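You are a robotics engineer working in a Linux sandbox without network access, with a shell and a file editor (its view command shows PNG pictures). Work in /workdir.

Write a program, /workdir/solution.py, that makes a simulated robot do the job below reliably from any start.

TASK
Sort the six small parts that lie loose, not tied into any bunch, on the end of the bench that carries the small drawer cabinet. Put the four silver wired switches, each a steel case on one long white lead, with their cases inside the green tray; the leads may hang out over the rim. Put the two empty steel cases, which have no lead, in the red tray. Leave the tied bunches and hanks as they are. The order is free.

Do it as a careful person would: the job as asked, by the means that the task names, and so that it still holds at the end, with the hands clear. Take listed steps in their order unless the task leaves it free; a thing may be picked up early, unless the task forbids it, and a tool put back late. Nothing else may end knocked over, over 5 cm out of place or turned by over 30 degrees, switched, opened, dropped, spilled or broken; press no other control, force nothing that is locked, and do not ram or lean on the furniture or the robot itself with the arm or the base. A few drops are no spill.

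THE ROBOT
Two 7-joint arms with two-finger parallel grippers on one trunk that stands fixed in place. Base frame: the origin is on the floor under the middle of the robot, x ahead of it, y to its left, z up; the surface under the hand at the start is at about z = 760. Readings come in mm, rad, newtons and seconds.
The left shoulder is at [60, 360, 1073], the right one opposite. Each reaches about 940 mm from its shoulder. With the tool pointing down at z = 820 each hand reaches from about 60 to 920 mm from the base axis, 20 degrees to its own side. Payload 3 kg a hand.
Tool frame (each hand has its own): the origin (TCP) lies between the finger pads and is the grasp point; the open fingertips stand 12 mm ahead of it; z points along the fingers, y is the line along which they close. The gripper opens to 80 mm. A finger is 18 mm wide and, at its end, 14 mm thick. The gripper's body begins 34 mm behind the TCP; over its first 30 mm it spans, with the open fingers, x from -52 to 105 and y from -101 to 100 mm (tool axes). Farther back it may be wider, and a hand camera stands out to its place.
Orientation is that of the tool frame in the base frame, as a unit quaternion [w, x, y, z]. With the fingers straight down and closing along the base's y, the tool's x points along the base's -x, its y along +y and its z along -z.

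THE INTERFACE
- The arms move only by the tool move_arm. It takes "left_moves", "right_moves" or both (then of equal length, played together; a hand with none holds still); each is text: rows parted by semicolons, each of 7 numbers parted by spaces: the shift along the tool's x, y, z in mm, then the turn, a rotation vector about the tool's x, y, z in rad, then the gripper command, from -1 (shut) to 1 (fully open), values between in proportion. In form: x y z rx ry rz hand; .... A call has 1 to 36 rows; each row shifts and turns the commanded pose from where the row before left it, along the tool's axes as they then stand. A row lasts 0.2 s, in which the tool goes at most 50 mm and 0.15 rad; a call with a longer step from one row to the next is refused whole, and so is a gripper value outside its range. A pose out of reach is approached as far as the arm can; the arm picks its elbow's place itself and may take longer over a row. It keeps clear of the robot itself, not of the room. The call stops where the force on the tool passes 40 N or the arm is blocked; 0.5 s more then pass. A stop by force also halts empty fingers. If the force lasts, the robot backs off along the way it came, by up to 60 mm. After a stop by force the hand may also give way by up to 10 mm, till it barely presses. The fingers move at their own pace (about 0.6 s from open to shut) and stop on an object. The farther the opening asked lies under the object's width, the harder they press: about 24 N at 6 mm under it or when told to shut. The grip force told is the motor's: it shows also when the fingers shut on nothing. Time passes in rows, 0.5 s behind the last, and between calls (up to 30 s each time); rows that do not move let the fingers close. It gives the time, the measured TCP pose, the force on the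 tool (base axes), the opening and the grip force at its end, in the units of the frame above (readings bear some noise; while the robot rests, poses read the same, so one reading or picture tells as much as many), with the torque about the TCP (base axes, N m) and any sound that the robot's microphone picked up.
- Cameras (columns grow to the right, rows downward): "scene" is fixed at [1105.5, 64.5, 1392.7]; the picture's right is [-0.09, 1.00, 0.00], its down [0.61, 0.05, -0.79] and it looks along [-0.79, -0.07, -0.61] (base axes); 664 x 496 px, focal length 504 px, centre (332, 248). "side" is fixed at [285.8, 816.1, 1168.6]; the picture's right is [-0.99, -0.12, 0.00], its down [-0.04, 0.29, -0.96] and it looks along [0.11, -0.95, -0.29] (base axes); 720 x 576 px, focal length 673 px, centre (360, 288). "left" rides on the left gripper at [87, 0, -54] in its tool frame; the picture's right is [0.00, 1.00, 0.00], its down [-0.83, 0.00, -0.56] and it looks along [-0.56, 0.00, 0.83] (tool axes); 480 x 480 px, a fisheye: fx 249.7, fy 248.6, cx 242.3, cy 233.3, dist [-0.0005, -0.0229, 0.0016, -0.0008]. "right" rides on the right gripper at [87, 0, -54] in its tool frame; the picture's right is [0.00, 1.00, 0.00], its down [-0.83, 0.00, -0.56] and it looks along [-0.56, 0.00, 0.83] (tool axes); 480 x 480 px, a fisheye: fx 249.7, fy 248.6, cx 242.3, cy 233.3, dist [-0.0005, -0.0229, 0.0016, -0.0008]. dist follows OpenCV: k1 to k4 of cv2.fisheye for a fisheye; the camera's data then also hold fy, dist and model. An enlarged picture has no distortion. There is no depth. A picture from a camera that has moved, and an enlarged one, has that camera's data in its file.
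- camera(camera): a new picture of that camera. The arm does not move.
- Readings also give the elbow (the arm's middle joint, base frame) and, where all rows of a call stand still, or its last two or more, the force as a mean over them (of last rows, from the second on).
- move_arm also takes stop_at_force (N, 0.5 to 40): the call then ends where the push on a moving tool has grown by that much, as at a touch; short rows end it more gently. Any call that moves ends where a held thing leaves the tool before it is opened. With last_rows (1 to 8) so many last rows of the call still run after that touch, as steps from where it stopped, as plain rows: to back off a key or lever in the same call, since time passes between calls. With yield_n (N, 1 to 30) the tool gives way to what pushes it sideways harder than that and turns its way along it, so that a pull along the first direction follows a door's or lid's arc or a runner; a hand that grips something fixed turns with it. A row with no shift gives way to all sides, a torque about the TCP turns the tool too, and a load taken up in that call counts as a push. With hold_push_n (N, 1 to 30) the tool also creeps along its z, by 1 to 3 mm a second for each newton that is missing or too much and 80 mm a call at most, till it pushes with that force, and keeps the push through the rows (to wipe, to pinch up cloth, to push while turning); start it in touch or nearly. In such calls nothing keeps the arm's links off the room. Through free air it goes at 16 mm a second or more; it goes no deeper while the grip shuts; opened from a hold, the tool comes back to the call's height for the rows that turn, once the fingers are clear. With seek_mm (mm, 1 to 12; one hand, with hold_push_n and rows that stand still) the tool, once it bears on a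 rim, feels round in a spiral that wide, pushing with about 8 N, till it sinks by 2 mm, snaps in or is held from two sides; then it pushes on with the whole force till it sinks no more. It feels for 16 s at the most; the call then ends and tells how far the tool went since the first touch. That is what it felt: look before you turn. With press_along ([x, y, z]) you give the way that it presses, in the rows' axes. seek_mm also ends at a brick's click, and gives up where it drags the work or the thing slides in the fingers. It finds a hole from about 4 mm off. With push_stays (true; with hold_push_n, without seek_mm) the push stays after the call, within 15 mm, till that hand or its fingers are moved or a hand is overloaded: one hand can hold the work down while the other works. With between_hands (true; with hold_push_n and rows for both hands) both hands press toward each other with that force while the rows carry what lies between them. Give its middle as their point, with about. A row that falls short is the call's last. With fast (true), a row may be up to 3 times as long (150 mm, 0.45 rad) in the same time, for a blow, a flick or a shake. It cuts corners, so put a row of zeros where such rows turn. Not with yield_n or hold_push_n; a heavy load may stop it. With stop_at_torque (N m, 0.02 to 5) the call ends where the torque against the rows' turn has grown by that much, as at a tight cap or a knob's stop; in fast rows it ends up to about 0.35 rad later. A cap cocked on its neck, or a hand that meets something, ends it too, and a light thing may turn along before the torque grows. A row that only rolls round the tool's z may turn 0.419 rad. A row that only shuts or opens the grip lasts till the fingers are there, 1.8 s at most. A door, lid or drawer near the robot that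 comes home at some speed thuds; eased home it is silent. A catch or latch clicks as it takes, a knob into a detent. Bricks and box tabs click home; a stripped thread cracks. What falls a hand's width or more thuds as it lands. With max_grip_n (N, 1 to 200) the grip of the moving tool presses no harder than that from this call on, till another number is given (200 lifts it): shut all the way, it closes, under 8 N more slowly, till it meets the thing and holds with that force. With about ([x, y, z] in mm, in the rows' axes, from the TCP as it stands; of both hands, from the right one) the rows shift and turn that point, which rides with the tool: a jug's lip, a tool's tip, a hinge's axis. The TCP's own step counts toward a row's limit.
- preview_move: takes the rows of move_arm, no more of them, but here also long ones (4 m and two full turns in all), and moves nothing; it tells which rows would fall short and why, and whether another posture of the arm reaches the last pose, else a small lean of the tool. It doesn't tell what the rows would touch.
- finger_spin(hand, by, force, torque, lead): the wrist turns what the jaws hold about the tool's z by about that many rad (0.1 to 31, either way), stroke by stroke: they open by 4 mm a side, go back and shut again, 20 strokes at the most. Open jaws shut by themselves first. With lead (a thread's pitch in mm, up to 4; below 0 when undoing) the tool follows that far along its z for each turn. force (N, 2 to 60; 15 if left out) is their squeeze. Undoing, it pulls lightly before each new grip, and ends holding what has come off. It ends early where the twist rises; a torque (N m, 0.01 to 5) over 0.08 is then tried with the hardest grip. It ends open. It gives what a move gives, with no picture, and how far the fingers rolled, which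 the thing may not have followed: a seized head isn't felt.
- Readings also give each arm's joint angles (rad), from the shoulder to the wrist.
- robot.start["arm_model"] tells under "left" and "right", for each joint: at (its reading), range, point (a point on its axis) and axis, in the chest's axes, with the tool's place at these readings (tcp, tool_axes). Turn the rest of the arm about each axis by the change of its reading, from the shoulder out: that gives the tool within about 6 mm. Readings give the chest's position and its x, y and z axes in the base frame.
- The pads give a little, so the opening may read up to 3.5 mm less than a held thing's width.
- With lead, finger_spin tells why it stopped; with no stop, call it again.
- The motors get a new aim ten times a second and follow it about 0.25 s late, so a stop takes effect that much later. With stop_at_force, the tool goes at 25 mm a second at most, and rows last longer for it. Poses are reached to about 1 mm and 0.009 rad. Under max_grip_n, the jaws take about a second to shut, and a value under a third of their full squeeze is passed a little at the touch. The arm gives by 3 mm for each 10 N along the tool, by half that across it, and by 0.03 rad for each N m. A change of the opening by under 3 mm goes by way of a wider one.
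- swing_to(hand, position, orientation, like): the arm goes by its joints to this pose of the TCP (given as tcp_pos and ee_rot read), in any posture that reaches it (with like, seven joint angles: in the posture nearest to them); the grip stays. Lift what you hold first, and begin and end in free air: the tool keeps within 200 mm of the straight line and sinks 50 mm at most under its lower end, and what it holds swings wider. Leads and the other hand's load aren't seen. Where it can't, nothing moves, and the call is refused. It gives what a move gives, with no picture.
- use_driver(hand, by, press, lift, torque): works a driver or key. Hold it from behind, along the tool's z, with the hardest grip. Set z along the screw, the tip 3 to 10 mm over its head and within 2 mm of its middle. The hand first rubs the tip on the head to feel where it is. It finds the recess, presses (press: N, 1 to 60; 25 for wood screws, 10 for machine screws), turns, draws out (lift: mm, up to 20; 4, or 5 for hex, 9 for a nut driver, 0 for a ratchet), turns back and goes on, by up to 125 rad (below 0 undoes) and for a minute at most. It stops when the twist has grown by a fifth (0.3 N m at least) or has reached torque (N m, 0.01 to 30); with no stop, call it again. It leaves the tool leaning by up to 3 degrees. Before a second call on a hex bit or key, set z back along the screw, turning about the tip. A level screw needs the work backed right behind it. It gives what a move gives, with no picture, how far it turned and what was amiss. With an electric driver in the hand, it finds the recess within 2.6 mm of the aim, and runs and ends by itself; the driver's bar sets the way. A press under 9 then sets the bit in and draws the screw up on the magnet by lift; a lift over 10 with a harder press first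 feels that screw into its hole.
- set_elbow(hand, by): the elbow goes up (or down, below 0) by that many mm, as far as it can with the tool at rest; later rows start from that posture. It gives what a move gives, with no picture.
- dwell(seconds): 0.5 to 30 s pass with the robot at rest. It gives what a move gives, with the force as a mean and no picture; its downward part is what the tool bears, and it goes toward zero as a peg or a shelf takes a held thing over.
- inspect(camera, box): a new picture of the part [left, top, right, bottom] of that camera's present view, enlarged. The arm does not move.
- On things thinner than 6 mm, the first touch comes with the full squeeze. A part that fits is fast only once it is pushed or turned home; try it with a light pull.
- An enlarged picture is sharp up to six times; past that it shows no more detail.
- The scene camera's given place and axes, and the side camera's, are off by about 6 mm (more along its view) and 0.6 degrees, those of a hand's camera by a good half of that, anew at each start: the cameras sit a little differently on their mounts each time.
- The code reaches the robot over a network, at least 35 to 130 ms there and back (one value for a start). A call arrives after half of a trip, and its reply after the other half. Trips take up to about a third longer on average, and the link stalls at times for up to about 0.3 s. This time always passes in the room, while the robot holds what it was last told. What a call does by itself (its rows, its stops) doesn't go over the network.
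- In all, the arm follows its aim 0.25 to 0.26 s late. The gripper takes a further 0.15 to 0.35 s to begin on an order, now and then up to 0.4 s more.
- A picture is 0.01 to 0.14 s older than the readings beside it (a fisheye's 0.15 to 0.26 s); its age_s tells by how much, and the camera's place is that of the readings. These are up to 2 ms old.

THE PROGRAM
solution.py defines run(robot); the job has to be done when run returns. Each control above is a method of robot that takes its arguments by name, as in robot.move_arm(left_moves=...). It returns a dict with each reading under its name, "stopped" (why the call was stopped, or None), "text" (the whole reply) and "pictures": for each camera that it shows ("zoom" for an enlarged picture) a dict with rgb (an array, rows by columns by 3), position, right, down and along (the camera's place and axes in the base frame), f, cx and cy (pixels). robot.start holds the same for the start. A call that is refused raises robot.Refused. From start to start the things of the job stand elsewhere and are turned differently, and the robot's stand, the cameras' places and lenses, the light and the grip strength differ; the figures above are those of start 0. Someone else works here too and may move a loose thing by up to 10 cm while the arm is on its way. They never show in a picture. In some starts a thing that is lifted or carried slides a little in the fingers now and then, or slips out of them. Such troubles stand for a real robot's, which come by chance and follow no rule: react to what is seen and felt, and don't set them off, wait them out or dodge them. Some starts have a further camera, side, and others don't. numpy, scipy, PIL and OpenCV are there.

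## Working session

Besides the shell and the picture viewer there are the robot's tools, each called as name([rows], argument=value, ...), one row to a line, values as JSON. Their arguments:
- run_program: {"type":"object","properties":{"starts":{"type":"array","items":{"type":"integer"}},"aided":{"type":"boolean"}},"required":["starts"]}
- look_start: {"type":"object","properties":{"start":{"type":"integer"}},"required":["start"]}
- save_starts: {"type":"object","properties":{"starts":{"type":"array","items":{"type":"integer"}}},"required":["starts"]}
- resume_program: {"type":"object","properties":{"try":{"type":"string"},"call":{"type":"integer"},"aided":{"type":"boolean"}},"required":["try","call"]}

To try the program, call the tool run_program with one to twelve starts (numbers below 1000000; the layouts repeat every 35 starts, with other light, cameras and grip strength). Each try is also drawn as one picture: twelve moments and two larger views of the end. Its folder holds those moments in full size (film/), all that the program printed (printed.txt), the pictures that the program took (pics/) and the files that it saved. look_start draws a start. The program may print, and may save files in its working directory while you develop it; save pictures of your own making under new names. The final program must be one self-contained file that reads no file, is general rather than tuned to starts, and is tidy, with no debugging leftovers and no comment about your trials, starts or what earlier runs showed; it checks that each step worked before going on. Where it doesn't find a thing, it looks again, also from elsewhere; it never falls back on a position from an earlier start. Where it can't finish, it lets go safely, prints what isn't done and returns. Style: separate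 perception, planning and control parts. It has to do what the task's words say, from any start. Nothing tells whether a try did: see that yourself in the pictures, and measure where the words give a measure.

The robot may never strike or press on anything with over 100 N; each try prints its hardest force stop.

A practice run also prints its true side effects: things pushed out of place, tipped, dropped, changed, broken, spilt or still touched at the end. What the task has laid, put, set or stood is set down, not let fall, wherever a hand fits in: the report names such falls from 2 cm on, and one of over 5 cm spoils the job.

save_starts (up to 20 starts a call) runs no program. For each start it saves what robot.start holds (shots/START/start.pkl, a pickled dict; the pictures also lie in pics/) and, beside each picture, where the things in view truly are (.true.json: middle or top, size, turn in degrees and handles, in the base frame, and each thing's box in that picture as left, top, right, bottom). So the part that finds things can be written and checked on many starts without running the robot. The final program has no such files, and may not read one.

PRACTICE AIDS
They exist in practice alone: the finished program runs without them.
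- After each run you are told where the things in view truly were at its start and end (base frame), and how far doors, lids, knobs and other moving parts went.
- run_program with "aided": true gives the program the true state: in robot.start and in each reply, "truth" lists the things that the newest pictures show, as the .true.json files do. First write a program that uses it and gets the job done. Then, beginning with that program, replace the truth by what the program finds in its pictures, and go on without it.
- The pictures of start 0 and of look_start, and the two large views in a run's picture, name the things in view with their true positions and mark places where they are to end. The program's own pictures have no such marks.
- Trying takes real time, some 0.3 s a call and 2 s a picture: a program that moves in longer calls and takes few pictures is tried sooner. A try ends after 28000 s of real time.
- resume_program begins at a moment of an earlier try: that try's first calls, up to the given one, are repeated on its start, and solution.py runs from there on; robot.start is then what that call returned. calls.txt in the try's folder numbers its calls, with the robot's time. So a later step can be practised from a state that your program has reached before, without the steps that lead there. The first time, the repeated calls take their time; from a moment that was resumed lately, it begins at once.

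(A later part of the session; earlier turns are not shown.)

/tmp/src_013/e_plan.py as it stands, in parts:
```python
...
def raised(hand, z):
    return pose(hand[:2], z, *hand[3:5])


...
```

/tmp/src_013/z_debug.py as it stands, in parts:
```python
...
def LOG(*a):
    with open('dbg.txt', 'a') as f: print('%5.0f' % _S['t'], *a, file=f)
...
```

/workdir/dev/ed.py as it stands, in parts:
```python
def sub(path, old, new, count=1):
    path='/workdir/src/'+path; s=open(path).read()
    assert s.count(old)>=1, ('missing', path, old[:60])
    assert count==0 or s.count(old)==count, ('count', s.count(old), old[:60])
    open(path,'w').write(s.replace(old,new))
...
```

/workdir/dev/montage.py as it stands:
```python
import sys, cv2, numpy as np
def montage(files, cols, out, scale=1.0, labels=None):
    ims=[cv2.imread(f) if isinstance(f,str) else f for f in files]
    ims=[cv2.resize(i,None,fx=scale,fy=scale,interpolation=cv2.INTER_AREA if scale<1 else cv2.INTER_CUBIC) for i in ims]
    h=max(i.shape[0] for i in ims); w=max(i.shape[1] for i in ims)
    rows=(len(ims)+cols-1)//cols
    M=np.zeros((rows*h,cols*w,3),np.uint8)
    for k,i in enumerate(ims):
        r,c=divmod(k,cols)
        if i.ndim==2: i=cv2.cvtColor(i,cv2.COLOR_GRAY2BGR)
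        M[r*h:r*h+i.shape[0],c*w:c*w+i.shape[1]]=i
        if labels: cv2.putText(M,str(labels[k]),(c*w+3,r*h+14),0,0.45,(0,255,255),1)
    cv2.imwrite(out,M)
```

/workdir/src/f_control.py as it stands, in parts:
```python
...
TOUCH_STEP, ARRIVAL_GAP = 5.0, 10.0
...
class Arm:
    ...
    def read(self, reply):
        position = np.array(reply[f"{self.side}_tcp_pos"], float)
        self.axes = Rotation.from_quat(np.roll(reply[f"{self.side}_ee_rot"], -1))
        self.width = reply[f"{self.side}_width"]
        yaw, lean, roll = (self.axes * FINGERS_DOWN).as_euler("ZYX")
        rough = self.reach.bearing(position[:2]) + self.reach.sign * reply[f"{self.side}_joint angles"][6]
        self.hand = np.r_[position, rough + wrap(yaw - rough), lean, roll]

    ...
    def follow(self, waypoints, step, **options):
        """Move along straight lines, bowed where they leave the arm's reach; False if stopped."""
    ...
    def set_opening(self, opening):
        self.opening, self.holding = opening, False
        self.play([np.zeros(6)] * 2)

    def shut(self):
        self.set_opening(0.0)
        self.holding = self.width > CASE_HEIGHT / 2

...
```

```bash
cd /workdir; cat src/f_control.py src/g_job.py src/z_debug.py build.sh
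```

```text
# ---------------------------------------------------------------- control

FULL_OPENING = 80.0
ROW_TURN, ROWS_PER_CALL = 0.13, 36
TOUCH_STEP, ARRIVAL_GAP = 5.0, 10.0
FINGERS_DOWN = Rotation.from_euler("Y", np.pi)


class Setback(Exception):
    """A step did not work, and the bench has to be looked at afresh."""


def tool_axes(hand):
    return Rotation.from_euler("ZYX", hand[..., 3:]) * FINGERS_DOWN


def pose_gap(first, second):
    return norm((first - second) * [1, 1, 1, 100, 100, 100])


class Arm:
    """One arm with its gripper and its camera."""

    def __init__(self, robot, side):
        self.robot, self.side, self.reach = robot, side, Reach(side)
        self.opening, self.holding = FULL_OPENING, False
        self.sight_error, self.calibrated = np.zeros(3), False
        self.read(robot.dwell(seconds=0.5))
        self.command = self.hand
        self.lens, self.lens_tcp, self.lens_axes = self.picture(), self.hand[:3], self.axes
        looking = tool_axes(pose([0, 0], 0, 0, LOOK_LEAN))
        self.camera_offset = (looking * self.axes.inv()).apply(self.lens["position"] - self.hand[:3])

    def read(self, reply):
        position = np.array(reply[f"{self.side}_tcp_pos"], float)
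        self.axes = Rotation.from_quat(np.roll(reply[f"{self.side}_ee_rot"], -1))
        self.width = reply[f"{self.side}_width"]
        yaw, lean, roll = (self.axes * FINGERS_DOWN).as_euler("ZYX")
        rough = self.reach.bearing(position[:2]) + self.reach.sign * reply[f"{self.side}_joint angles"][6]
        self.hand = np.r_[position, rough + wrap(yaw - rough), lean, roll]

    def play(self, rows, **options):
        """Run rows of shifts and turns; False if the robot stopped short."""
        grip = 2 * self.opening / FULL_OPENING - 1
        for first in range(0, len(rows), ROWS_PER_CALL):
            text = ";".join(" ".join(f"{v:.4f}" for v in (*row, grip)) for row in rows[first:first + ROWS_PER_CALL])
            reply = self.robot.move_arm(**{f"{self.side}_moves": text}, **options)
            self.read(reply)
            NOTE(self, reply)  # DBG
            if reply["stopped"]:
                return False
        return True

    def follow(self, waypoints, step, **options):
        """Move along straight lines, bowed where they leave the arm's reach; False if stopped."""
        path = [self.command]
        for goal in waypoints:
            change = goal - path[-1]
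            count = int(max(norm(change[:3]) / step, norm(change[3:]) / ROW_TURN)) + 1
            between = np.linspace(path[-1], goal, count + 1)[1:-1]
            if step > TOUCH_STEP:
                between[:, :2] += self.reach.correction(between)
            path += [*between, goal]
        path = np.array(path)
        axes = tool_axes(path)
        rows = np.c_[axes[:-1].inv().apply(np.diff(path[:, :3], axis=0)), (axes[:-1].inv() * axes[1:]).as_rotvec()]
        finished = self.play(rows, **options)
        passed = np.linspace(path[:-1], path[1:], 50).reshape(-1, 6)
        self.command = path[-1] if finished else passed[pose_gap(passed, self.hand).argmin()]
        self.trust_reading(ARRIVAL_GAP)
        return finished

    def trust_reading(self, gap):
        """Rows count from the commanded pose; take the measured one for it where the two have parted."""
        if pose_gap(self.command, self.hand) > gap:
            if pose_gap(self.command, self.hand) > 5: LOG("   resync", self.command.round(2), self.hand.round(2))  # DBG
            self.command = self.hand

    def travel(self, *waypoints, step=40.0):
        """Move through free air, and make sure that the hand arrives with what it holds."""
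        finished = self.follow(waypoints, step)
        self.check_hold()
        if finished and pose_gap(waypoints[-1], self.hand) > ARRIVAL_GAP:
            self.follow(waypoints[-1:], step)
        if pose_gap(waypoints[-1], self.hand) > ARRIVAL_GAP:
            raise Setback("the hand did not get where it should")

    def lower(self, goal, force):
        """Go down slowly from above the trays' rims till the hand touches; returns the height left."""
        self.travel(raised(goal, TRAY_RIM_Z + 30), step=8.0)
        self.trust_reading(1.5)
        self.follow([raised(goal, TRAY_RIM_Z + 20), goal], TOUCH_STEP, stop_at_force=force)
        self.check_hold()
        return self.hand[2] - goal[2]

    def rise(self, z, step=30.0):
        if self.hand[2] < z - ARRIVAL_GAP:
            self.follow([raised(self.command, z)], step)

    def set_opening(self, opening):
        self.opening, self.holding = opening, False
        self.play([np.zeros(6)] * 2)

    def shut(self):
        self.set_opening(0.0)
        self.holding = self.width > CASE_HEIGHT / 2

    def release(self):
        self.set_opening(self.width + 2 * RELEASE_GAP + 1)
        self.rise(CLEAR_Z, step=15.0)

    def set_down(self):
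        """Put the held part on whatever lies below it."""
        self.follow([raised(self.command, BENCH_Z + FINGER_AHEAD)], TOUCH_STEP, stop_at_force=4.0)
        self.release()

    def check_hold(self):
        if self.holding and self.width < CASE_HEIGHT / 2:
            self.holding = False
            raise Setback("the part slipped out of the fingers")

    def go_over(self, goal):
        """Reach a pose while keeping above the trays; empty fingers open to clear the camera's view."""
        self.rise(CLEAR_Z)
        if not self.holding:
            self.opening = FULL_OPENING
        self.travel(goal)

    def park(self):
        rest = pose([380.0, 520.0 * self.reach.sign], HANGING_Z, 0.0)
        if pose_gap(rest, self.hand) > ARRIVAL_GAP:
            self.go_over(rest)

    def hover(self, point, z, yaw=None):
        """Put the camera at height z above a point, without lowering a held part."""
        if self.holding:
            z = max(z, self.hand[2] + self.camera_offset[2])
        self.go_over(self.reach.viewpoint(point, z, self.camera_offset, self.command[3] if yaw is None else yaw))

    def picture(self):
        return self.robot.camera(camera=self.side)["pictures"][self.side]

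    def top_view(self, pictures, *patch):
        error = np.r_[turned(self.sight_error[:2], self.hand[3]), self.sight_error[2]]
        KEEP(pictures, error, *patch)  # DBG
        view = TopView([{**picture, "position": picture["position"] - error} for picture in pictures], *patch)
        finger = np.array(list(product((-16, 16), (self.width / 2 - 4, 100), (-34, FINGER_AHEAD + 4))))
        for side in (-1, 1):
            view.seen &= ~view.covered_by(self.hand[:3] + self.axes.apply(finger * [1, side, 1]))
        return view

    def glance(self, centre, half, pitch, z):
        """A coarse top view of a patch at height z, from one wide picture."""
        return self.top_view([self.picture()], centre, half, pitch, z)

    def look(self, centre, half, pitch, z, tiles=1):
        """A sharp top view of a patch at height z, joined from tiles x tiles enlarged pictures."""
        self.read(self.robot.dwell(seconds=0.5))
        ring = at_height(centre + half * unit(np.linspace(0, 2 * np.pi, 48)), z)
        pixels = project(self.lens, self.lens_tcp + (self.lens_axes * self.axes.inv()).apply(ring - self.hand[:3]))
        overlap = 4
        pixels = pixels.clip(overlap, len(self.lens["rgb"]) - overlap)
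        columns, rows = np.linspace(pixels.min(0), pixels.max(0), tiles + 1).astype(int).T.tolist()
        pictures = []
        for i, j in sorted(product(range(tiles), repeat=2), key=lambda ij: norm(np.array(ij) - (tiles - 1) / 2)):
            box = [columns[i] - overlap, rows[j] - overlap, columns[i + 1] + overlap, rows[j + 1] + overlap]
            pictures.append(self.robot.inspect(camera=self.side, box=box)["pictures"]["zoom"])
        return self.top_view(pictures, centre, half, pitch, z)


# ---------------------------------------------------------------- the job

SURVEY_EYES = ((460.0, 10.0, 1330.0), (360.0, -90.0, 1330.0), (380.0, 110.0, 1330.0), (520.0, 60.0, 1290.0))
TRAY_EYE_Z, CLOSE_EYE_Z = TRAY_RIM_Z + 240, BENCH_Z + 210
MAX_ROUNDS, MAX_FRUITLESS, MAX_TRIES = 40, 14, 6


class Sorter:
    """Looks at the bench, moves one part, and looks again, till the trays hold what they should."""

    def __init__(self, robot):
        self.robot = robot
        self.arms = [Arm(robot, "left"), Arm(robot, "right")]
        self.bench = None
        self.stocks = {colour: Stock() for colour in WANTED}
        self.failures = []

    def use(self, arm):
        for other in self.arms:
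            if other is not arm:
                other.park()
        return arm

    def arm_for(self, tray, point):
        """The arm that best reaches both a tray and a point; the other one is parked."""
        points = np.vstack([tray.centre + 25 * unit(np.arange(8) * np.pi / 4), point])
        return self.use(min(self.arms, key=lambda arm: arm.reach.shortfall(
            pose(points, TRAY_FLOOR_Z + FINGER_AHEAD, arm.reach.easy_yaw(points))).max()))

    def tries_at(self, part):
        return sum(weight for point, weight in self.failures if norm(point - part.centre) < 12)

    def view_bench(self, arm, eye):
        arm.hover(np.array(eye[:2]), eye[2], yaw=0.0)
        view = arm.look(WORK_CENTRE, WORK_HALF, 0.5, BENCH_Z + CASE_HEIGHT, tiles=3 if arm.calibrated else 2)
        trays = {colour: find_tray(view, colour) for colour in WANTED}
        if None in trays.values():
            SHOW("lost", view)  # DBG
            raise Setback("a tray was not found")
        return view, trays

    def view_tray(self, arm, colour, centre, yaw=None):
        arm.hover(centre, TRAY_EYE_Z, yaw)
        view = arm.look(centre, 125.0, 0.4, TRAY_FLOOR_Z + CASE_HEIGHT)
        tray = find_tray(view, colour)
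        if tray is None:
            SHOW("lost", view)  # DBG
            raise Setback(f"the {colour} tray is not where it was")
        return view, tray

    def view_part(self, arm, guess):
        """A close view of a part, and the part as it shows there (None if it does not)."""
        arm.hover(guess.centre, CLOSE_EYE_Z)
        view = arm.look(guess.centre, 55.0, 0.25, guess.floor + CASE_HEIGHT)
        part = examine(view, guess)
        SHOW("close", view, [part] if part else [])  # DBG
        return view, part

    def calibrate(self, arm, centre):
        """Find the camera's errors on the red tray: sideways from a half turn, in height from its size."""
        trays, turns = [], []
        for yaw in arm.reach.bearing(centre) + np.array([np.pi / 2, -np.pi / 2]):
            view, tray = self.view_tray(arm, "red", centre, yaw)
            trays.append(tray)
            turns.append(turned(np.eye(2), arm.hand[3]).T)
        sideways = np.linalg.lstsq(turns[0] - turns[1], trays[0].centre - trays[1].centre, rcond=None)[0]
        height = (view.eye[2] - TRAY_RIM_Z) * (1 - 1 / tray.scale)
        LOG("  calibration", arm.side, sideways.round(1), round(height, 1))  # DBG
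        if norm(sideways) > 15:
            raise Setback("the red tray moved while it was measured")
        arm.sight_error, arm.calibrated = np.r_[sideways, height], True

    def look_into(self, arm, scene, colour):
        contents = Contents(*self.view_tray(arm, colour, scene.trays[colour].centre))
        scene.trays[colour], scene.contents[colour] = contents.tray, contents
        SHOW("tray", contents.view, contents.cases, [contents.tray], mask=contents.from_cases == 0)  # DBG
        return contents

    def survey(self, eye):
        """Map the bench and both trays. The scene's parts are those that are to be moved now."""
        arm = self.use(self.arms[0])
        if not arm.calibrated:
            self.calibrate(arm, self.view_bench(arm, eye)[1]["red"].centre)
        view, trays = self.view_bench(arm, eye)
        self.bench = self.bench or find_bench(view)
        loose = [part for part in find_loose_parts(view, self.bench, trays) if self.tries_at(part) < MAX_TRIES]
        SHOW("survey", view, loose, trays.values(), bench=self.bench)  # DBG
        scene, fallen = Scene(view, self.bench, trays, loose, {}), []
        sure = [part.colour for part in loose if part.score > SURE_SCORE]
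        for colour, stock in self.stocks.items():
            fallen += stock.update(self.look_into(arm, scene, colour), WANTED[colour] - sure.count(colour))
        if len(sure) + sum(len(stock.spots) for stock in self.stocks.values()) < sum(WANTED.values()):
            scene.parts += [part for part in fallen if self.tries_at(part) < MAX_TRIES]
        return scene

    def choose(self, scene):
        """The part that is safest to take, seen from close by, with its arm and its grasps.

        A close look may show that another part should go first. The chosen one leaves the scene.
        """
        costs, hardships = priorities(scene), {}

        def cost(part):
            return costs[part] + hardships.get(part, 0) + self.tries_at(part)

        while True:
            LOG("  costs", [(p.colour[0], p.centre.round().tolist(), round(float(cost(p)), 2)) for p in costs])  # DBG
            guess = min(scene.parts, key=cost)
            arm = self.arm_for(scene.trays[guess.colour], guess.centre)
            if not arm.calibrated:
                self.calibrate(arm, scene.trays["red"].centre)
            view, part = self.view_part(arm, guess)
            if part is None:
                self.failures.append((guess.centre, 2 if guess.score > SURE_SCORE else MAX_TRIES))
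                raise Setback("no part lies where one was seen")
            grasps, mistaken = plan_grasps(view, part, scene, arm.reach), part.wired != guess.wired
            guess.lead = part.lead = whole_lead(scene.view, guess, part)
            if guess not in hardships:
                costs, hardships[guess] = priorities(scene), max(grasps[0].cost - 0.5, 0)
                if mistaken or min(scene.parts, key=cost) is not guess:
                    continue
            scene.parts = [other for other in scene.parts if other is not guess and other.score > SURE_SCORE]
            return arm, part, grasps[self.tries_at(guess) // 2 * 2:][:2]

    def sort_next(self, scene):
        arm, part, grasps = self.choose(scene)
        grasp, placement = plan_transfer(part, grasps, scene, arm.reach)
        PLAN(arm, part, grasp, placement, scene)  # DBG
        self.failures.append((part.centre, 1))
        self.pick(arm, part, grasp)
        try:
            self.carry(arm, part, placement.hand)
            self.place(arm, part, grasp, placement, scene)
        finally:
            if arm.holding:
                self.carry(arm, part, grasp.hand)
                arm.set_down()
        self.failures.pop()
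        self.stocks[part.colour].add(arm.hand[:2], scene.trays[part.colour])

    def pick(self, arm, part, grasp):
        arm.opening = grasp.opening
        arm.travel(raised(grasp.hand, CLEAR_Z), step=30.0)
        if arm.lower(grasp.hand, 5.0) > (4.5 if part.floor == BENCH_Z or not part.wired else 10.0):
            raise Setback("the fingers met something above the part")
        arm.shut()
        LOG("  picked", arm.hand.round(2), arm.width)  # DBG
        if not any(-3.5 < arm.width - size < 0.8 for size in (*CASE_SIZE, CASE_HEIGHT)):
            arm.set_opening(grasp.opening)
            raise Setback("the fingers did not shut on a case alone")

    def carry(self, arm, part, goal):
        """Lift the held part till any lead hangs free, and bring it above a pose."""
        start = arm.command
        if part.wired:
            point = turning_point(start[:2], self.bench, arm.reach)
            before, after = (pose(point, HANGING_Z, arm.reach.nearest_yaw(point, end[3])) for end in (start, goal))
            arm.travel(raised(start, max(start[2], CLEAR_Z)), before, step=20.0)
            arm.travel(after, raised(goal, HANGING_Z), step=30.0)
        else:
            arm.travel(raised(start, max(start[2], CLEAR_Z - 40)), raised(goal, CLEAR_Z), step=30.0)

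    def place(self, arm, part, grasp, placement, scene):
        """Set the held case down on the tray's floor, after a check that the tray is still there."""
        refused = []
        for _ in range(MAX_TRIES):
            expected = scene.trays[part.colour]
            view = arm.glance(expected.centre, 220.0, 0.8, TRAY_FLOOR_Z + CASE_HEIGHT)
            tray = find_tray(view, part.colour)
            SHOW("glance", view, [], [tray] if tray else [])  # DBG
            if refused or tray is None or tray.moved_from(expected) > 8:
                scene.trays[part.colour] = tray or expected
                self.look_into(arm, scene, part.colour)
                placement = plan_placement(part, grasp, scene, arm.reach, refused)
                arm.travel(raised(placement.hand, arm.hand[2]), step=30.0)
            arm.travel(*placement.approach, step=20.0)
            if arm.lower(placement.hand, 3.0) < 13:
                LOG("  placed", arm.hand.round(2), arm.width)  # DBG
                arm.release()
                return
            refused.append(placement.hand)
            arm.travel(raised(placement.hand, HANGING_Z if part.wired else CLEAR_Z), step=20.0)
        raise Setback("no free spot was found in the tray")

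    def all_seen(self):
        return all(stock.seen == len(stock.spots) == WANTED[colour] for colour, stock in self.stocks.items())

    def sort_all(self):
        """Sort till every part shows in its tray, or no viewpoint shows anything more to do."""
        fruitless = 0
        for _ in range(MAX_ROUNDS):
            fruitless += 1
            try:
                scene = self.survey(SURVEY_EYES[(fruitless - 1) % len(SURVEY_EYES)])
                if scene.parts:
                    self.sort_next(scene)
                    fruitless = 0
                elif self.all_seen() or fruitless >= len(SURVEY_EYES):
                    return
            except (Setback, self.robot.Refused) as trouble:
                print(f"Looking again: {trouble}.")
                LOG("SETBACK", trouble)  # DBG
                if fruitless >= MAX_FRUITLESS or any(arm.holding for arm in self.arms):
                    return

    def withdraw(self):
        """Set down whatever is still held, and take both hands clear."""
        for arm in self.arms:
            if arm.holding:
                arm.set_down()
            arm.rise(HANGING_Z)

    def report(self):
        for (colour, stock), name in zip(self.stocks.items(), ("wired switches", "empty cases")):
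            state = "Done" if len(stock.spots) == WANTED[colour] else "Not done"
            print(f"{state}: {len(stock.spots)} of {WANTED[colour]} {name} were set down in the {colour} tray, "
                  f"and {stock.seen} cases show there.")


def run(robot):
    START(robot)  # DBG
    sorter = Sorter(robot)
    try:
        sorter.sort_all()
    finally:
        sorter.withdraw()
        sorter.report()


import pickle, time
_S = dict(n=0, t=0.0, truth=[], robot=None)
def LOG(*a):
    with open('dbg.txt', 'a') as f: print('%5.0f' % _S['t'], *a, file=f)
def START(robot):
    np.set_printoptions(suppress=True, linewidth=200)
    _S['robot'] = robot
    for name in ('inspect', 'camera'):
        def wrapped(_f=getattr(robot, name), **k):
            r = _f(**k); _S['truth'] += r.get('truth') or []; return r
        try: setattr(robot, name, wrapped)
        except Exception as e: LOG('nowrap', e)
def NOTE(arm, reply):
    _S['t'] = reply['t']
    snd = [l for l in reply['text'].split('\n') if 'sound' in l]
    if (reply['stopped'] and 'as much as was asked' not in reply['stopped']) or snd: LOG('   stop', arm.side, arm.hand.round(2), arm.width, str(reply['stopped'])[:120], snd)
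def KEEP(pictures, error, *patch):
    _S['n'] += 1
    _S['seen'] = list({(t['name'], tuple(t.get('centre', t.get('top')))): t for t in _S['truth']}.values()); _S['truth'] = []
    P = [{**{k: v for k, v in p.items() if k != 'rgb'}, 'position': p['position'] - error, 'png': cv2.imencode('.png', p['rgb'])[1]} for p in pictures]
    pickle.dump((P, patch, _S['seen']), open('v%03d.pkl' % _S['n'], 'wb'))
def _px(v, p): return np.int32(np.round((np.asarray(p) - v.origin)[..., ::-1] / v.pitch))
def _box(im, v, c, a, half, col, t=1):
    cv2.polylines(im, [_px(v, c + turned(np.array([[1, 1], [1, -1], [-1, -1], [-1, 1]]) * half, a))], True, col, t)
def _err(c, a, names):
    T = [t for t in _S['seen'] if any(n in t['name'] for n in names) and 'yaw' in t and 'bunch' not in t['name'] and 'lead' not in t['name']]
    if not T: return ''
    t = min(T, key=lambda t: norm(np.array(t.get('centre', t.get('top'))[:2]) - c))
    return '%s(%.0f,%.0f,%.0fd)' % (t['name'][0], *(c - np.array(t.get('centre', t.get('top'))[:2])), np.degrees(wrap(a - np.radians(t['yaw']), np.pi)))
def SHOW(name, v, parts=(), trays=(), bench=None, mask=None):
    im = np.clip(v.rgb[..., ::-1], 0, 255).astype(np.uint8).copy(); th = 2 if name == 'survey' else 1
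    for p in parts:
        _box(im, v, p.centre, p.angle, p.size / 2, (0, 255, 0) if p.wired else (0, 0, 255), th)
        if p.wired:
            for q in p.lead[::3]: cv2.circle(im, tuple(_px(v, q).tolist()), 2, (255, 0, 255), -1)
    for t in trays: _box(im, v, t.centre, t.angle, TRAY_HALF, (255, 255, 0), th)
    if mask is not None: cv2.drawContours(im, cv2.findContours(mask.astype(np.uint8), cv2.RETR_LIST, cv2.CHAIN_APPROX_NONE)[0], -1, (0, 255, 255), 1)
    if bench: cv2.drawContours(im, cv2.findContours((bench.margin(v.points) > 0).astype(np.uint8), cv2.RETR_LIST, cv2.CHAIN_APPROX_NONE)[0], -1, (255, 100, 0), 2)
    if name == 'survey': _S['im'] = im.copy(); im = cv2.resize(im, None, fx=0.5, fy=0.5, interpolation=cv2.INTER_AREA)
    cv2.imwrite('d%03d_%s.jpg' % (_S['n'], name), im)
    LOG('%03d' % _S['n'], name.upper() if name == 'survey' else name, ' '.join('%s%.2f[%.0f,%.0f]%s' % (p.colour[0], p.score, *p.centre, _err(p.centre, p.angle, ('switch', 'case'))) for p in parts), '|', ' '.join('[%.0f,%.0f]' % tuple(t.centre) + _err(t.centre, t.angle, ('tray',)) for t in trays), '%.0f %.0f' % (bench.near, bench.end) if bench else '')
    if name == 'survey' and _S['seen']: LOG('    truth', ' '.join('%s[%d,%d,%d t%d]' % (t['name'][0], *t['centre'], t.get('tilt', 0)) for t in _S['seen'] if t['name'] in ('wired switch', 'steel case')))
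def PLAN(arm, part, grasp, placement, scene):
    LOG('  plan', arm.side, part.colour, 'grasp %.2f' % grasp.cost, grasp.hand.round(2), round(grasp.opening), 'place %.2f' % placement.cost, placement.hand.round(2))
    im, v = _S['im'].copy(), scene.view
    for h, o in ((grasp.hand, grasp.opening), (placement.hand, 32)):
        for s in (-1, 1): _box(im, v, h[:2] + turned([0, s * (o / 2 + 8)], h[3]), h[3], np.array([10, 8]), (0, 255, 255), 2)
    if part.wired: cv2.polylines(im, [_px(v, placement.hand[:2] + turned(lead_in_hand(part, grasp.hand), placement.hand[3]))], False, (0, 255, 255), 2)
    cv2.imwrite('d%03d_plan.jpg' % _S['n'], cv2.resize(im, None, fx=0.5, fy=0.5, interpolation=cv2.INTER_AREA))
#!/bin/bash
# ./build.sh dev | final
cd /workdir
if [ "$1" = final ]; then cat src/[a-y]_*.py | grep -v '# DBG$' > solution.py; else cat src/[a-z]_*.py > solution.py; fi
python3 -c "exec(open('/workdir/solution.py').read())" && wc -l solution.py
```

```bash
cd /workdir; cat dev/show.py; python3 dev/show.py 3 440 '016_start41/d012_close*' '016_start41/d012_plan*' '016_start41/d036_close*'; grep -n "" runs/016_start41/calls.txt | sed -n 60,75p | cut -c1-200; ls runs; du -sh runs
```

```text
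import sys,glob,os; sys.path.insert(0,'/workdir/dev')
from montage import montage
import cv2
# show.py cols size pattern...
cols,size=int(sys.argv[1]),int(sys.argv[2]); F=[]
for p in sys.argv[3:]: F+=sorted(glob.glob('/workdir/runs/'+p))
ims=[cv2.imread(f) for f in F]; ims=[cv2.resize(i,None,fx=size/max(i.shape),fy=size/max(i.shape),interpolation=cv2.INTER_AREA) for i in ims]
montage(ims,cols,'/workdir/view/a.png',1,[f.split('/runs/')[1].split('_start')[1][:-4] for f in F])
60:60 81.2 s move_arm
61:61 82.3 s dwell
62:62 82.4 s inspect
63:63 84.8 s move_arm
64:64 85.9 s dwell
65:65 86.0 s inspect
66:66 88.8 s move_arm
67:67 89.9 s dwell
68:68 90.0 s inspect
69:69 93.9 s move_arm
70:70 96.1 s move_arm
71:71 99.2 s move_arm
72:72 100.2 s move_arm
73:73 101.1 s move_arm
74:74 102.5 s move_arm
75:75 105.4 s move_arm
002_start0
003_start0
004_start0
005_start1
005_start13
005_start6
006_start10
006_start14
006_start15
006_start16
006_start17
006_start2
006_start3
006_start4
006_start5
006_start7
006_start8
006_start9
007_start0
008_start1
008_start13
008_start16
008_start7
009_start0
009_start1
009_start13
010_start13
011_start0
011_start10
011_start2
011_start3
011_start4
011_start5
011_start6
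011_start7
011_start8
011_start9
012_start4
012_start8
013_start11
013_start12
013_start14
013_start15
013_start2
013_start4
014_start10
015_start10
016_start16
016_start17
016_start18
016_start19
016_start35
016_start36
016_start40
016_start41
2.7G	runs
```

View /workdir/view/a.png

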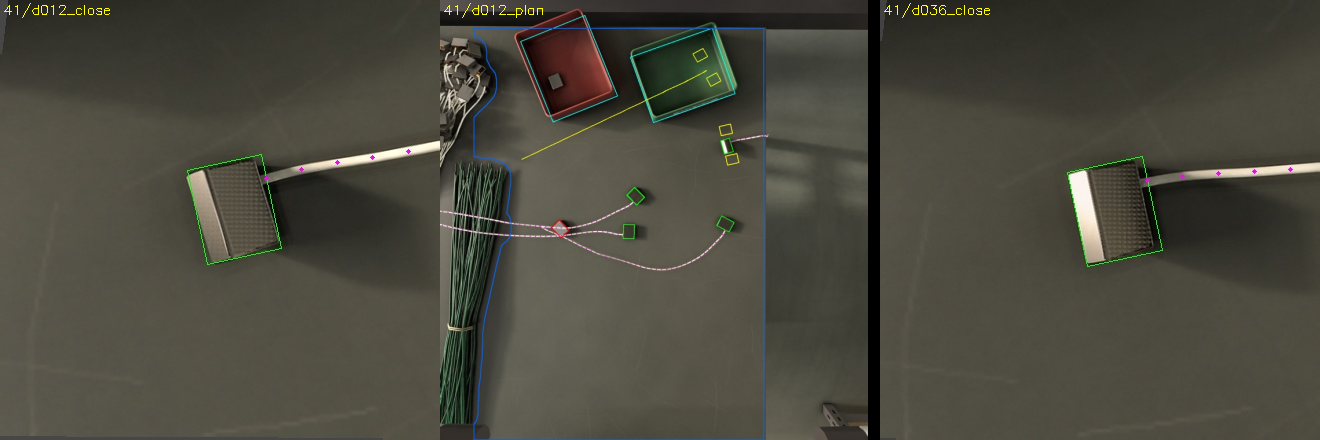

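```bash
cd /workdir; ls runs/016_start41 | head -20; cat runs/016_start41/printed.txt; grep -h "stop" runs/01[1-6]*/dbg.txt | cut -c1-220; grep -h "picked" runs/01[3-6]*/dbg.txt | awk '{gsub(/[\[\]]/," "); print $5}' | sort -n | uniq -c | tr '\n' ' '; df -h /workdir | tail -1
```

```text
calls.txt
d004_survey.jpg
d005_tray.jpg
d006_tray.jpg
d007_close.jpg
d007_plan.jpg
d008_glance.jpg
d009_survey.jpg
d010_tray.jpg
d011_tray.jpg
d012_close.jpg
d012_plan.jpg
d013_survey.jpg
d014_tray.jpg
d015_tray.jpg
d016_close.jpg
d016_plan.jpg
d017_glance.jpg
d018_survey.jpg
d019_tray.jpg
Looking again: the fingers did not shut on a case alone.
Done: 4 of 4 wired switches were set down in the green tray, and 3 cases show there.
Done: 2 of 2 empty cases were set down in the red tray, and 2 cases show there.
  417    stop right [314.8  127.8  872.     1.81  -0.  ] 0.0 stopped in row 17 (right hand): the held thing left the tool; the commanded pose is now the measured one []
  100    stop left [558.2  -23.6  772.6   -1.57   0.  ] 17.2 stopped in row 1 (left hand): the force on the tool passed its limit at 40 N (the readings are from after the stop); the []
  100    stop left [410.5  128.4  772.2   -1.35  -0.     0.  ] 32.9 stopped in row 1 (left hand): the force on the tool passed its limit at 40 N (the readings are from after the stop); the []
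      1 772.1       1 772.2       7 772.3       8 772.4       6 772.5       3 772.6       5 772.7       7 772.8       3 772.9       2 773.       8 773.1       4 773.2       4 773.3       4 773.4       1 773.5       1 773.6       3 773.7       3 773.8       2 773.9       1 774.       2 774.1       1 774.2       1 774.3       3 774.5       2 774.6       1 774.7       1 774.8       1 777.2 # notes (dev only)
/dev/vda        252G  4.7G   77G   6% /
```

```bash
cd /workdir; grep -l "passed its limit" runs/*/dbg.txt; cat > solution.py <<'E'
def run(robot):
    def show(r):
        print({k: r[k] for k in r if k.startswith('left') and 'joint' not in k and 'elbow' not in k}, r.get('stopped'))
    show(robot.start)
    show(robot.dwell(seconds=0.5))
    r = robot.move_arm(left_moves="0 0 0 0 0 0 -1;0 0 0 0 0 0 -1")
    show(r)
    r = robot.move_arm(left_moves="0 0 0 0 0 0 -1;0 0 0 0 0 0 -1")
    show(r)
E
```

```text
runs/011_start6/dbg.txt
runs/016_start41/dbg.txt
```

resume_program(try="016_start41", call=71, aided=true)

```text
start 41: the program ran to its end; ended at 103 s after 3 calls; force stops 0; side effects: switch is still touched; picture: runs/017_start41/film.png
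truly, at the start (base frame, mm): steel case middle [524.0, 24.0, 764.0], turned 69.0 degrees; red parts tray top [277.0, -147.0, 763.0], turned -158.0 degrees; steel case middle [556.0, -162.0, 764.0], turned -140.0 degrees; wired switch middle [498.0, -31.0, 764.0], turned -137.0 degrees; green parts tray top [288.0, 51.0, 763.0], turned 110.0 degrees; wired switch middle [561.0, -43.0, 764.0], turned 178.0 degrees; wired switch middle [547.0, 126.0, 764.0], turned -116.0 degrees; wired switch middle [411.0, 128.0, 769.0], turned 17.0 degrees; switch lead middle [560.0, -231.0, 771.0]; thin green wire hank middle [721.0, -338.0, 772.0], turned -90.0 degrees; long switch bunch middle [607.0, -393.0, 780.0], turned -90.0 degrees; switch lead middle [538.0, -201.0, 772.0]; long switch bunch middle [704.0, -458.0, 786.0], turned -90.0 degrees; long switch bunch middle [599.0, -499.0, 779.0], turned -90.0 degrees; parts tray middle [288.0, 51.0, 780.0], turned 110.0 degrees; switch lead middle [596.0, -28.0, 766.0]
truly, at the end (base frame, mm): steel case middle [299.0, -170.0, 768.0], turned 22.0 degrees; red parts tray top [277.0, -147.0, 763.0], turned -158.0 degrees; steel case middle [556.0, -162.0, 764.0], turned -140.0 degrees; wired switch middle [498.0, -31.0, 764.0], turned -137.0 degrees; green parts tray top [288.0, 51.0, 763.0], turned 110.0 degrees; wired switch middle [561.0, -43.0, 764.0], turned 178.0 degrees; wired switch middle [547.0, 126.0, 764.0], turned -116.0 degrees; wired switch middle [410.0, 129.0, 770.0], turned 12.0 degrees; parts tray middle [288.0, 51.0, 780.0], turned 110.0 degrees; switch lead middle [390.0, 223.0, 643.0]; switch lead middle [596.0, -28.0, 766.0]; parts tray middle [277.0, -147.0, 780.0], turned -158.0 degrees; switch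 lead middle [538.0, -201.0, 772.0]; green cord middle [417.0, -720.0, 810.0]; long switch bunch middle [574.0, -582.0, 777.0], turned -90.0 degrees; long switch bunch middle [599.0, -499.0, 779.0], turned -90.0 degrees
{'left_tcp_pos': [410.4, 128.5, 772.4], 'left_ee_rot': [-0.001, 0.627, 0.779, 0.001], 'left_wrist_force': [-0.8, 0.4, 4.0], 'left_ft_torque': [0.01, -0.06, 0.02], 'left_width': 36.4, 'left_finger_force': 0.0} None
{'left_tcp_pos': [410.4, 128.5, 772.4], 'left_ee_rot': [-0.001, 0.627, 0.779, 0.001], 'left_wrist_force': [0.4, 0.2, 3.5], 'left_mean force': [0.15, 0.43, 3.31], 'left_ft_torque': [-0.04, 0.05, 0.03], 'left_width': 36.4, 'left_finger_force': 0.1} None
{'left_tcp_pos': [410.2, 128.7, 772.4], 'left_ee_rot': [0.0, 0.627, 0.779, 0.0], 'left_wrist_force': [0.6, -1.3, 1.8], 'left_mean force': [0.12, -0.51, 2.89], 'left_ft_torque': [-0.04, -0.04, -0.03], 'left_width': 23.7, 'left_finger_force': 41.5} None
{'left_tcp_pos': [410.2, 128.8, 772.4], 'left_ee_rot': [0.0, 0.627, 0.779, 0.0], 'left_wrist_force': [-0.3, -1.6, 3.1], 'left_mean force': [0.26, -1.5, 2.64], 'left_ft_torque': [-0.03, 0.04, 0.01], 'left_width': 23.4, 'left_finger_force': 41.6} None
```

```bash
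cd /workdir; cat > /tmp/e.py <<'E'
exec(open('/workdir/dev/ed.py').read())
sub('f_control.py', '''        self.width = reply[f"{self.side}_width"]
''', '''        self.width, self.push = reply[f"{self.side}_width"], reply[f"{self.side}_wrist_force"][2]
''')
sub('f_control.py', '''    def shut(self):
        self.set_opening(0.0)
''', '''    def shut(self):
        """Shut the fingers, after lifting their tips just clear of what they press on."""
        if self.push > 1.5:
            self.follow([raised(self.command, self.command[2] + min(GIVE * self.push + 0.4, 2.5))], TOUCH_STEP)
        self.set_opening(0.0)
''')
sub('f_control.py', '''TOUCH_STEP, ARRIVAL_GAP = 5.0, 10.0
''', '''TOUCH_STEP, ARRIVAL_GAP = 5.0, 10.0
GIVE = 0.3  # mm per newton along the tool
''')
sub('g_job.py', '''LOG("  picked", arm.hand.round(2), arm.width)''', '''LOG("  picked", arm.hand.round(2), arm.width, arm.push)''')
E
cat dev/ed.py; python3 /tmp/e.py; ./build.sh dev
```

```text
def sub(path, old, new, count=1):
    path='/workdir/src/'+path; s=open(path).read()
    assert s.count(old)>=1, ('missing', path, old[:60])
    assert count==0 or s.count(old)==count, ('count', s.count(old), old[:60])
    open(path,'w').write(s.replace(old,new))
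def between(path, a, b, new):
    path='/workdir/src/'+path; s=open(path).read(); i=s.index(a); j=s.index(b,i) if b else len(s)
    open(path,'w').write(s[:i]+new+s[j:])
1273 solution.py
```

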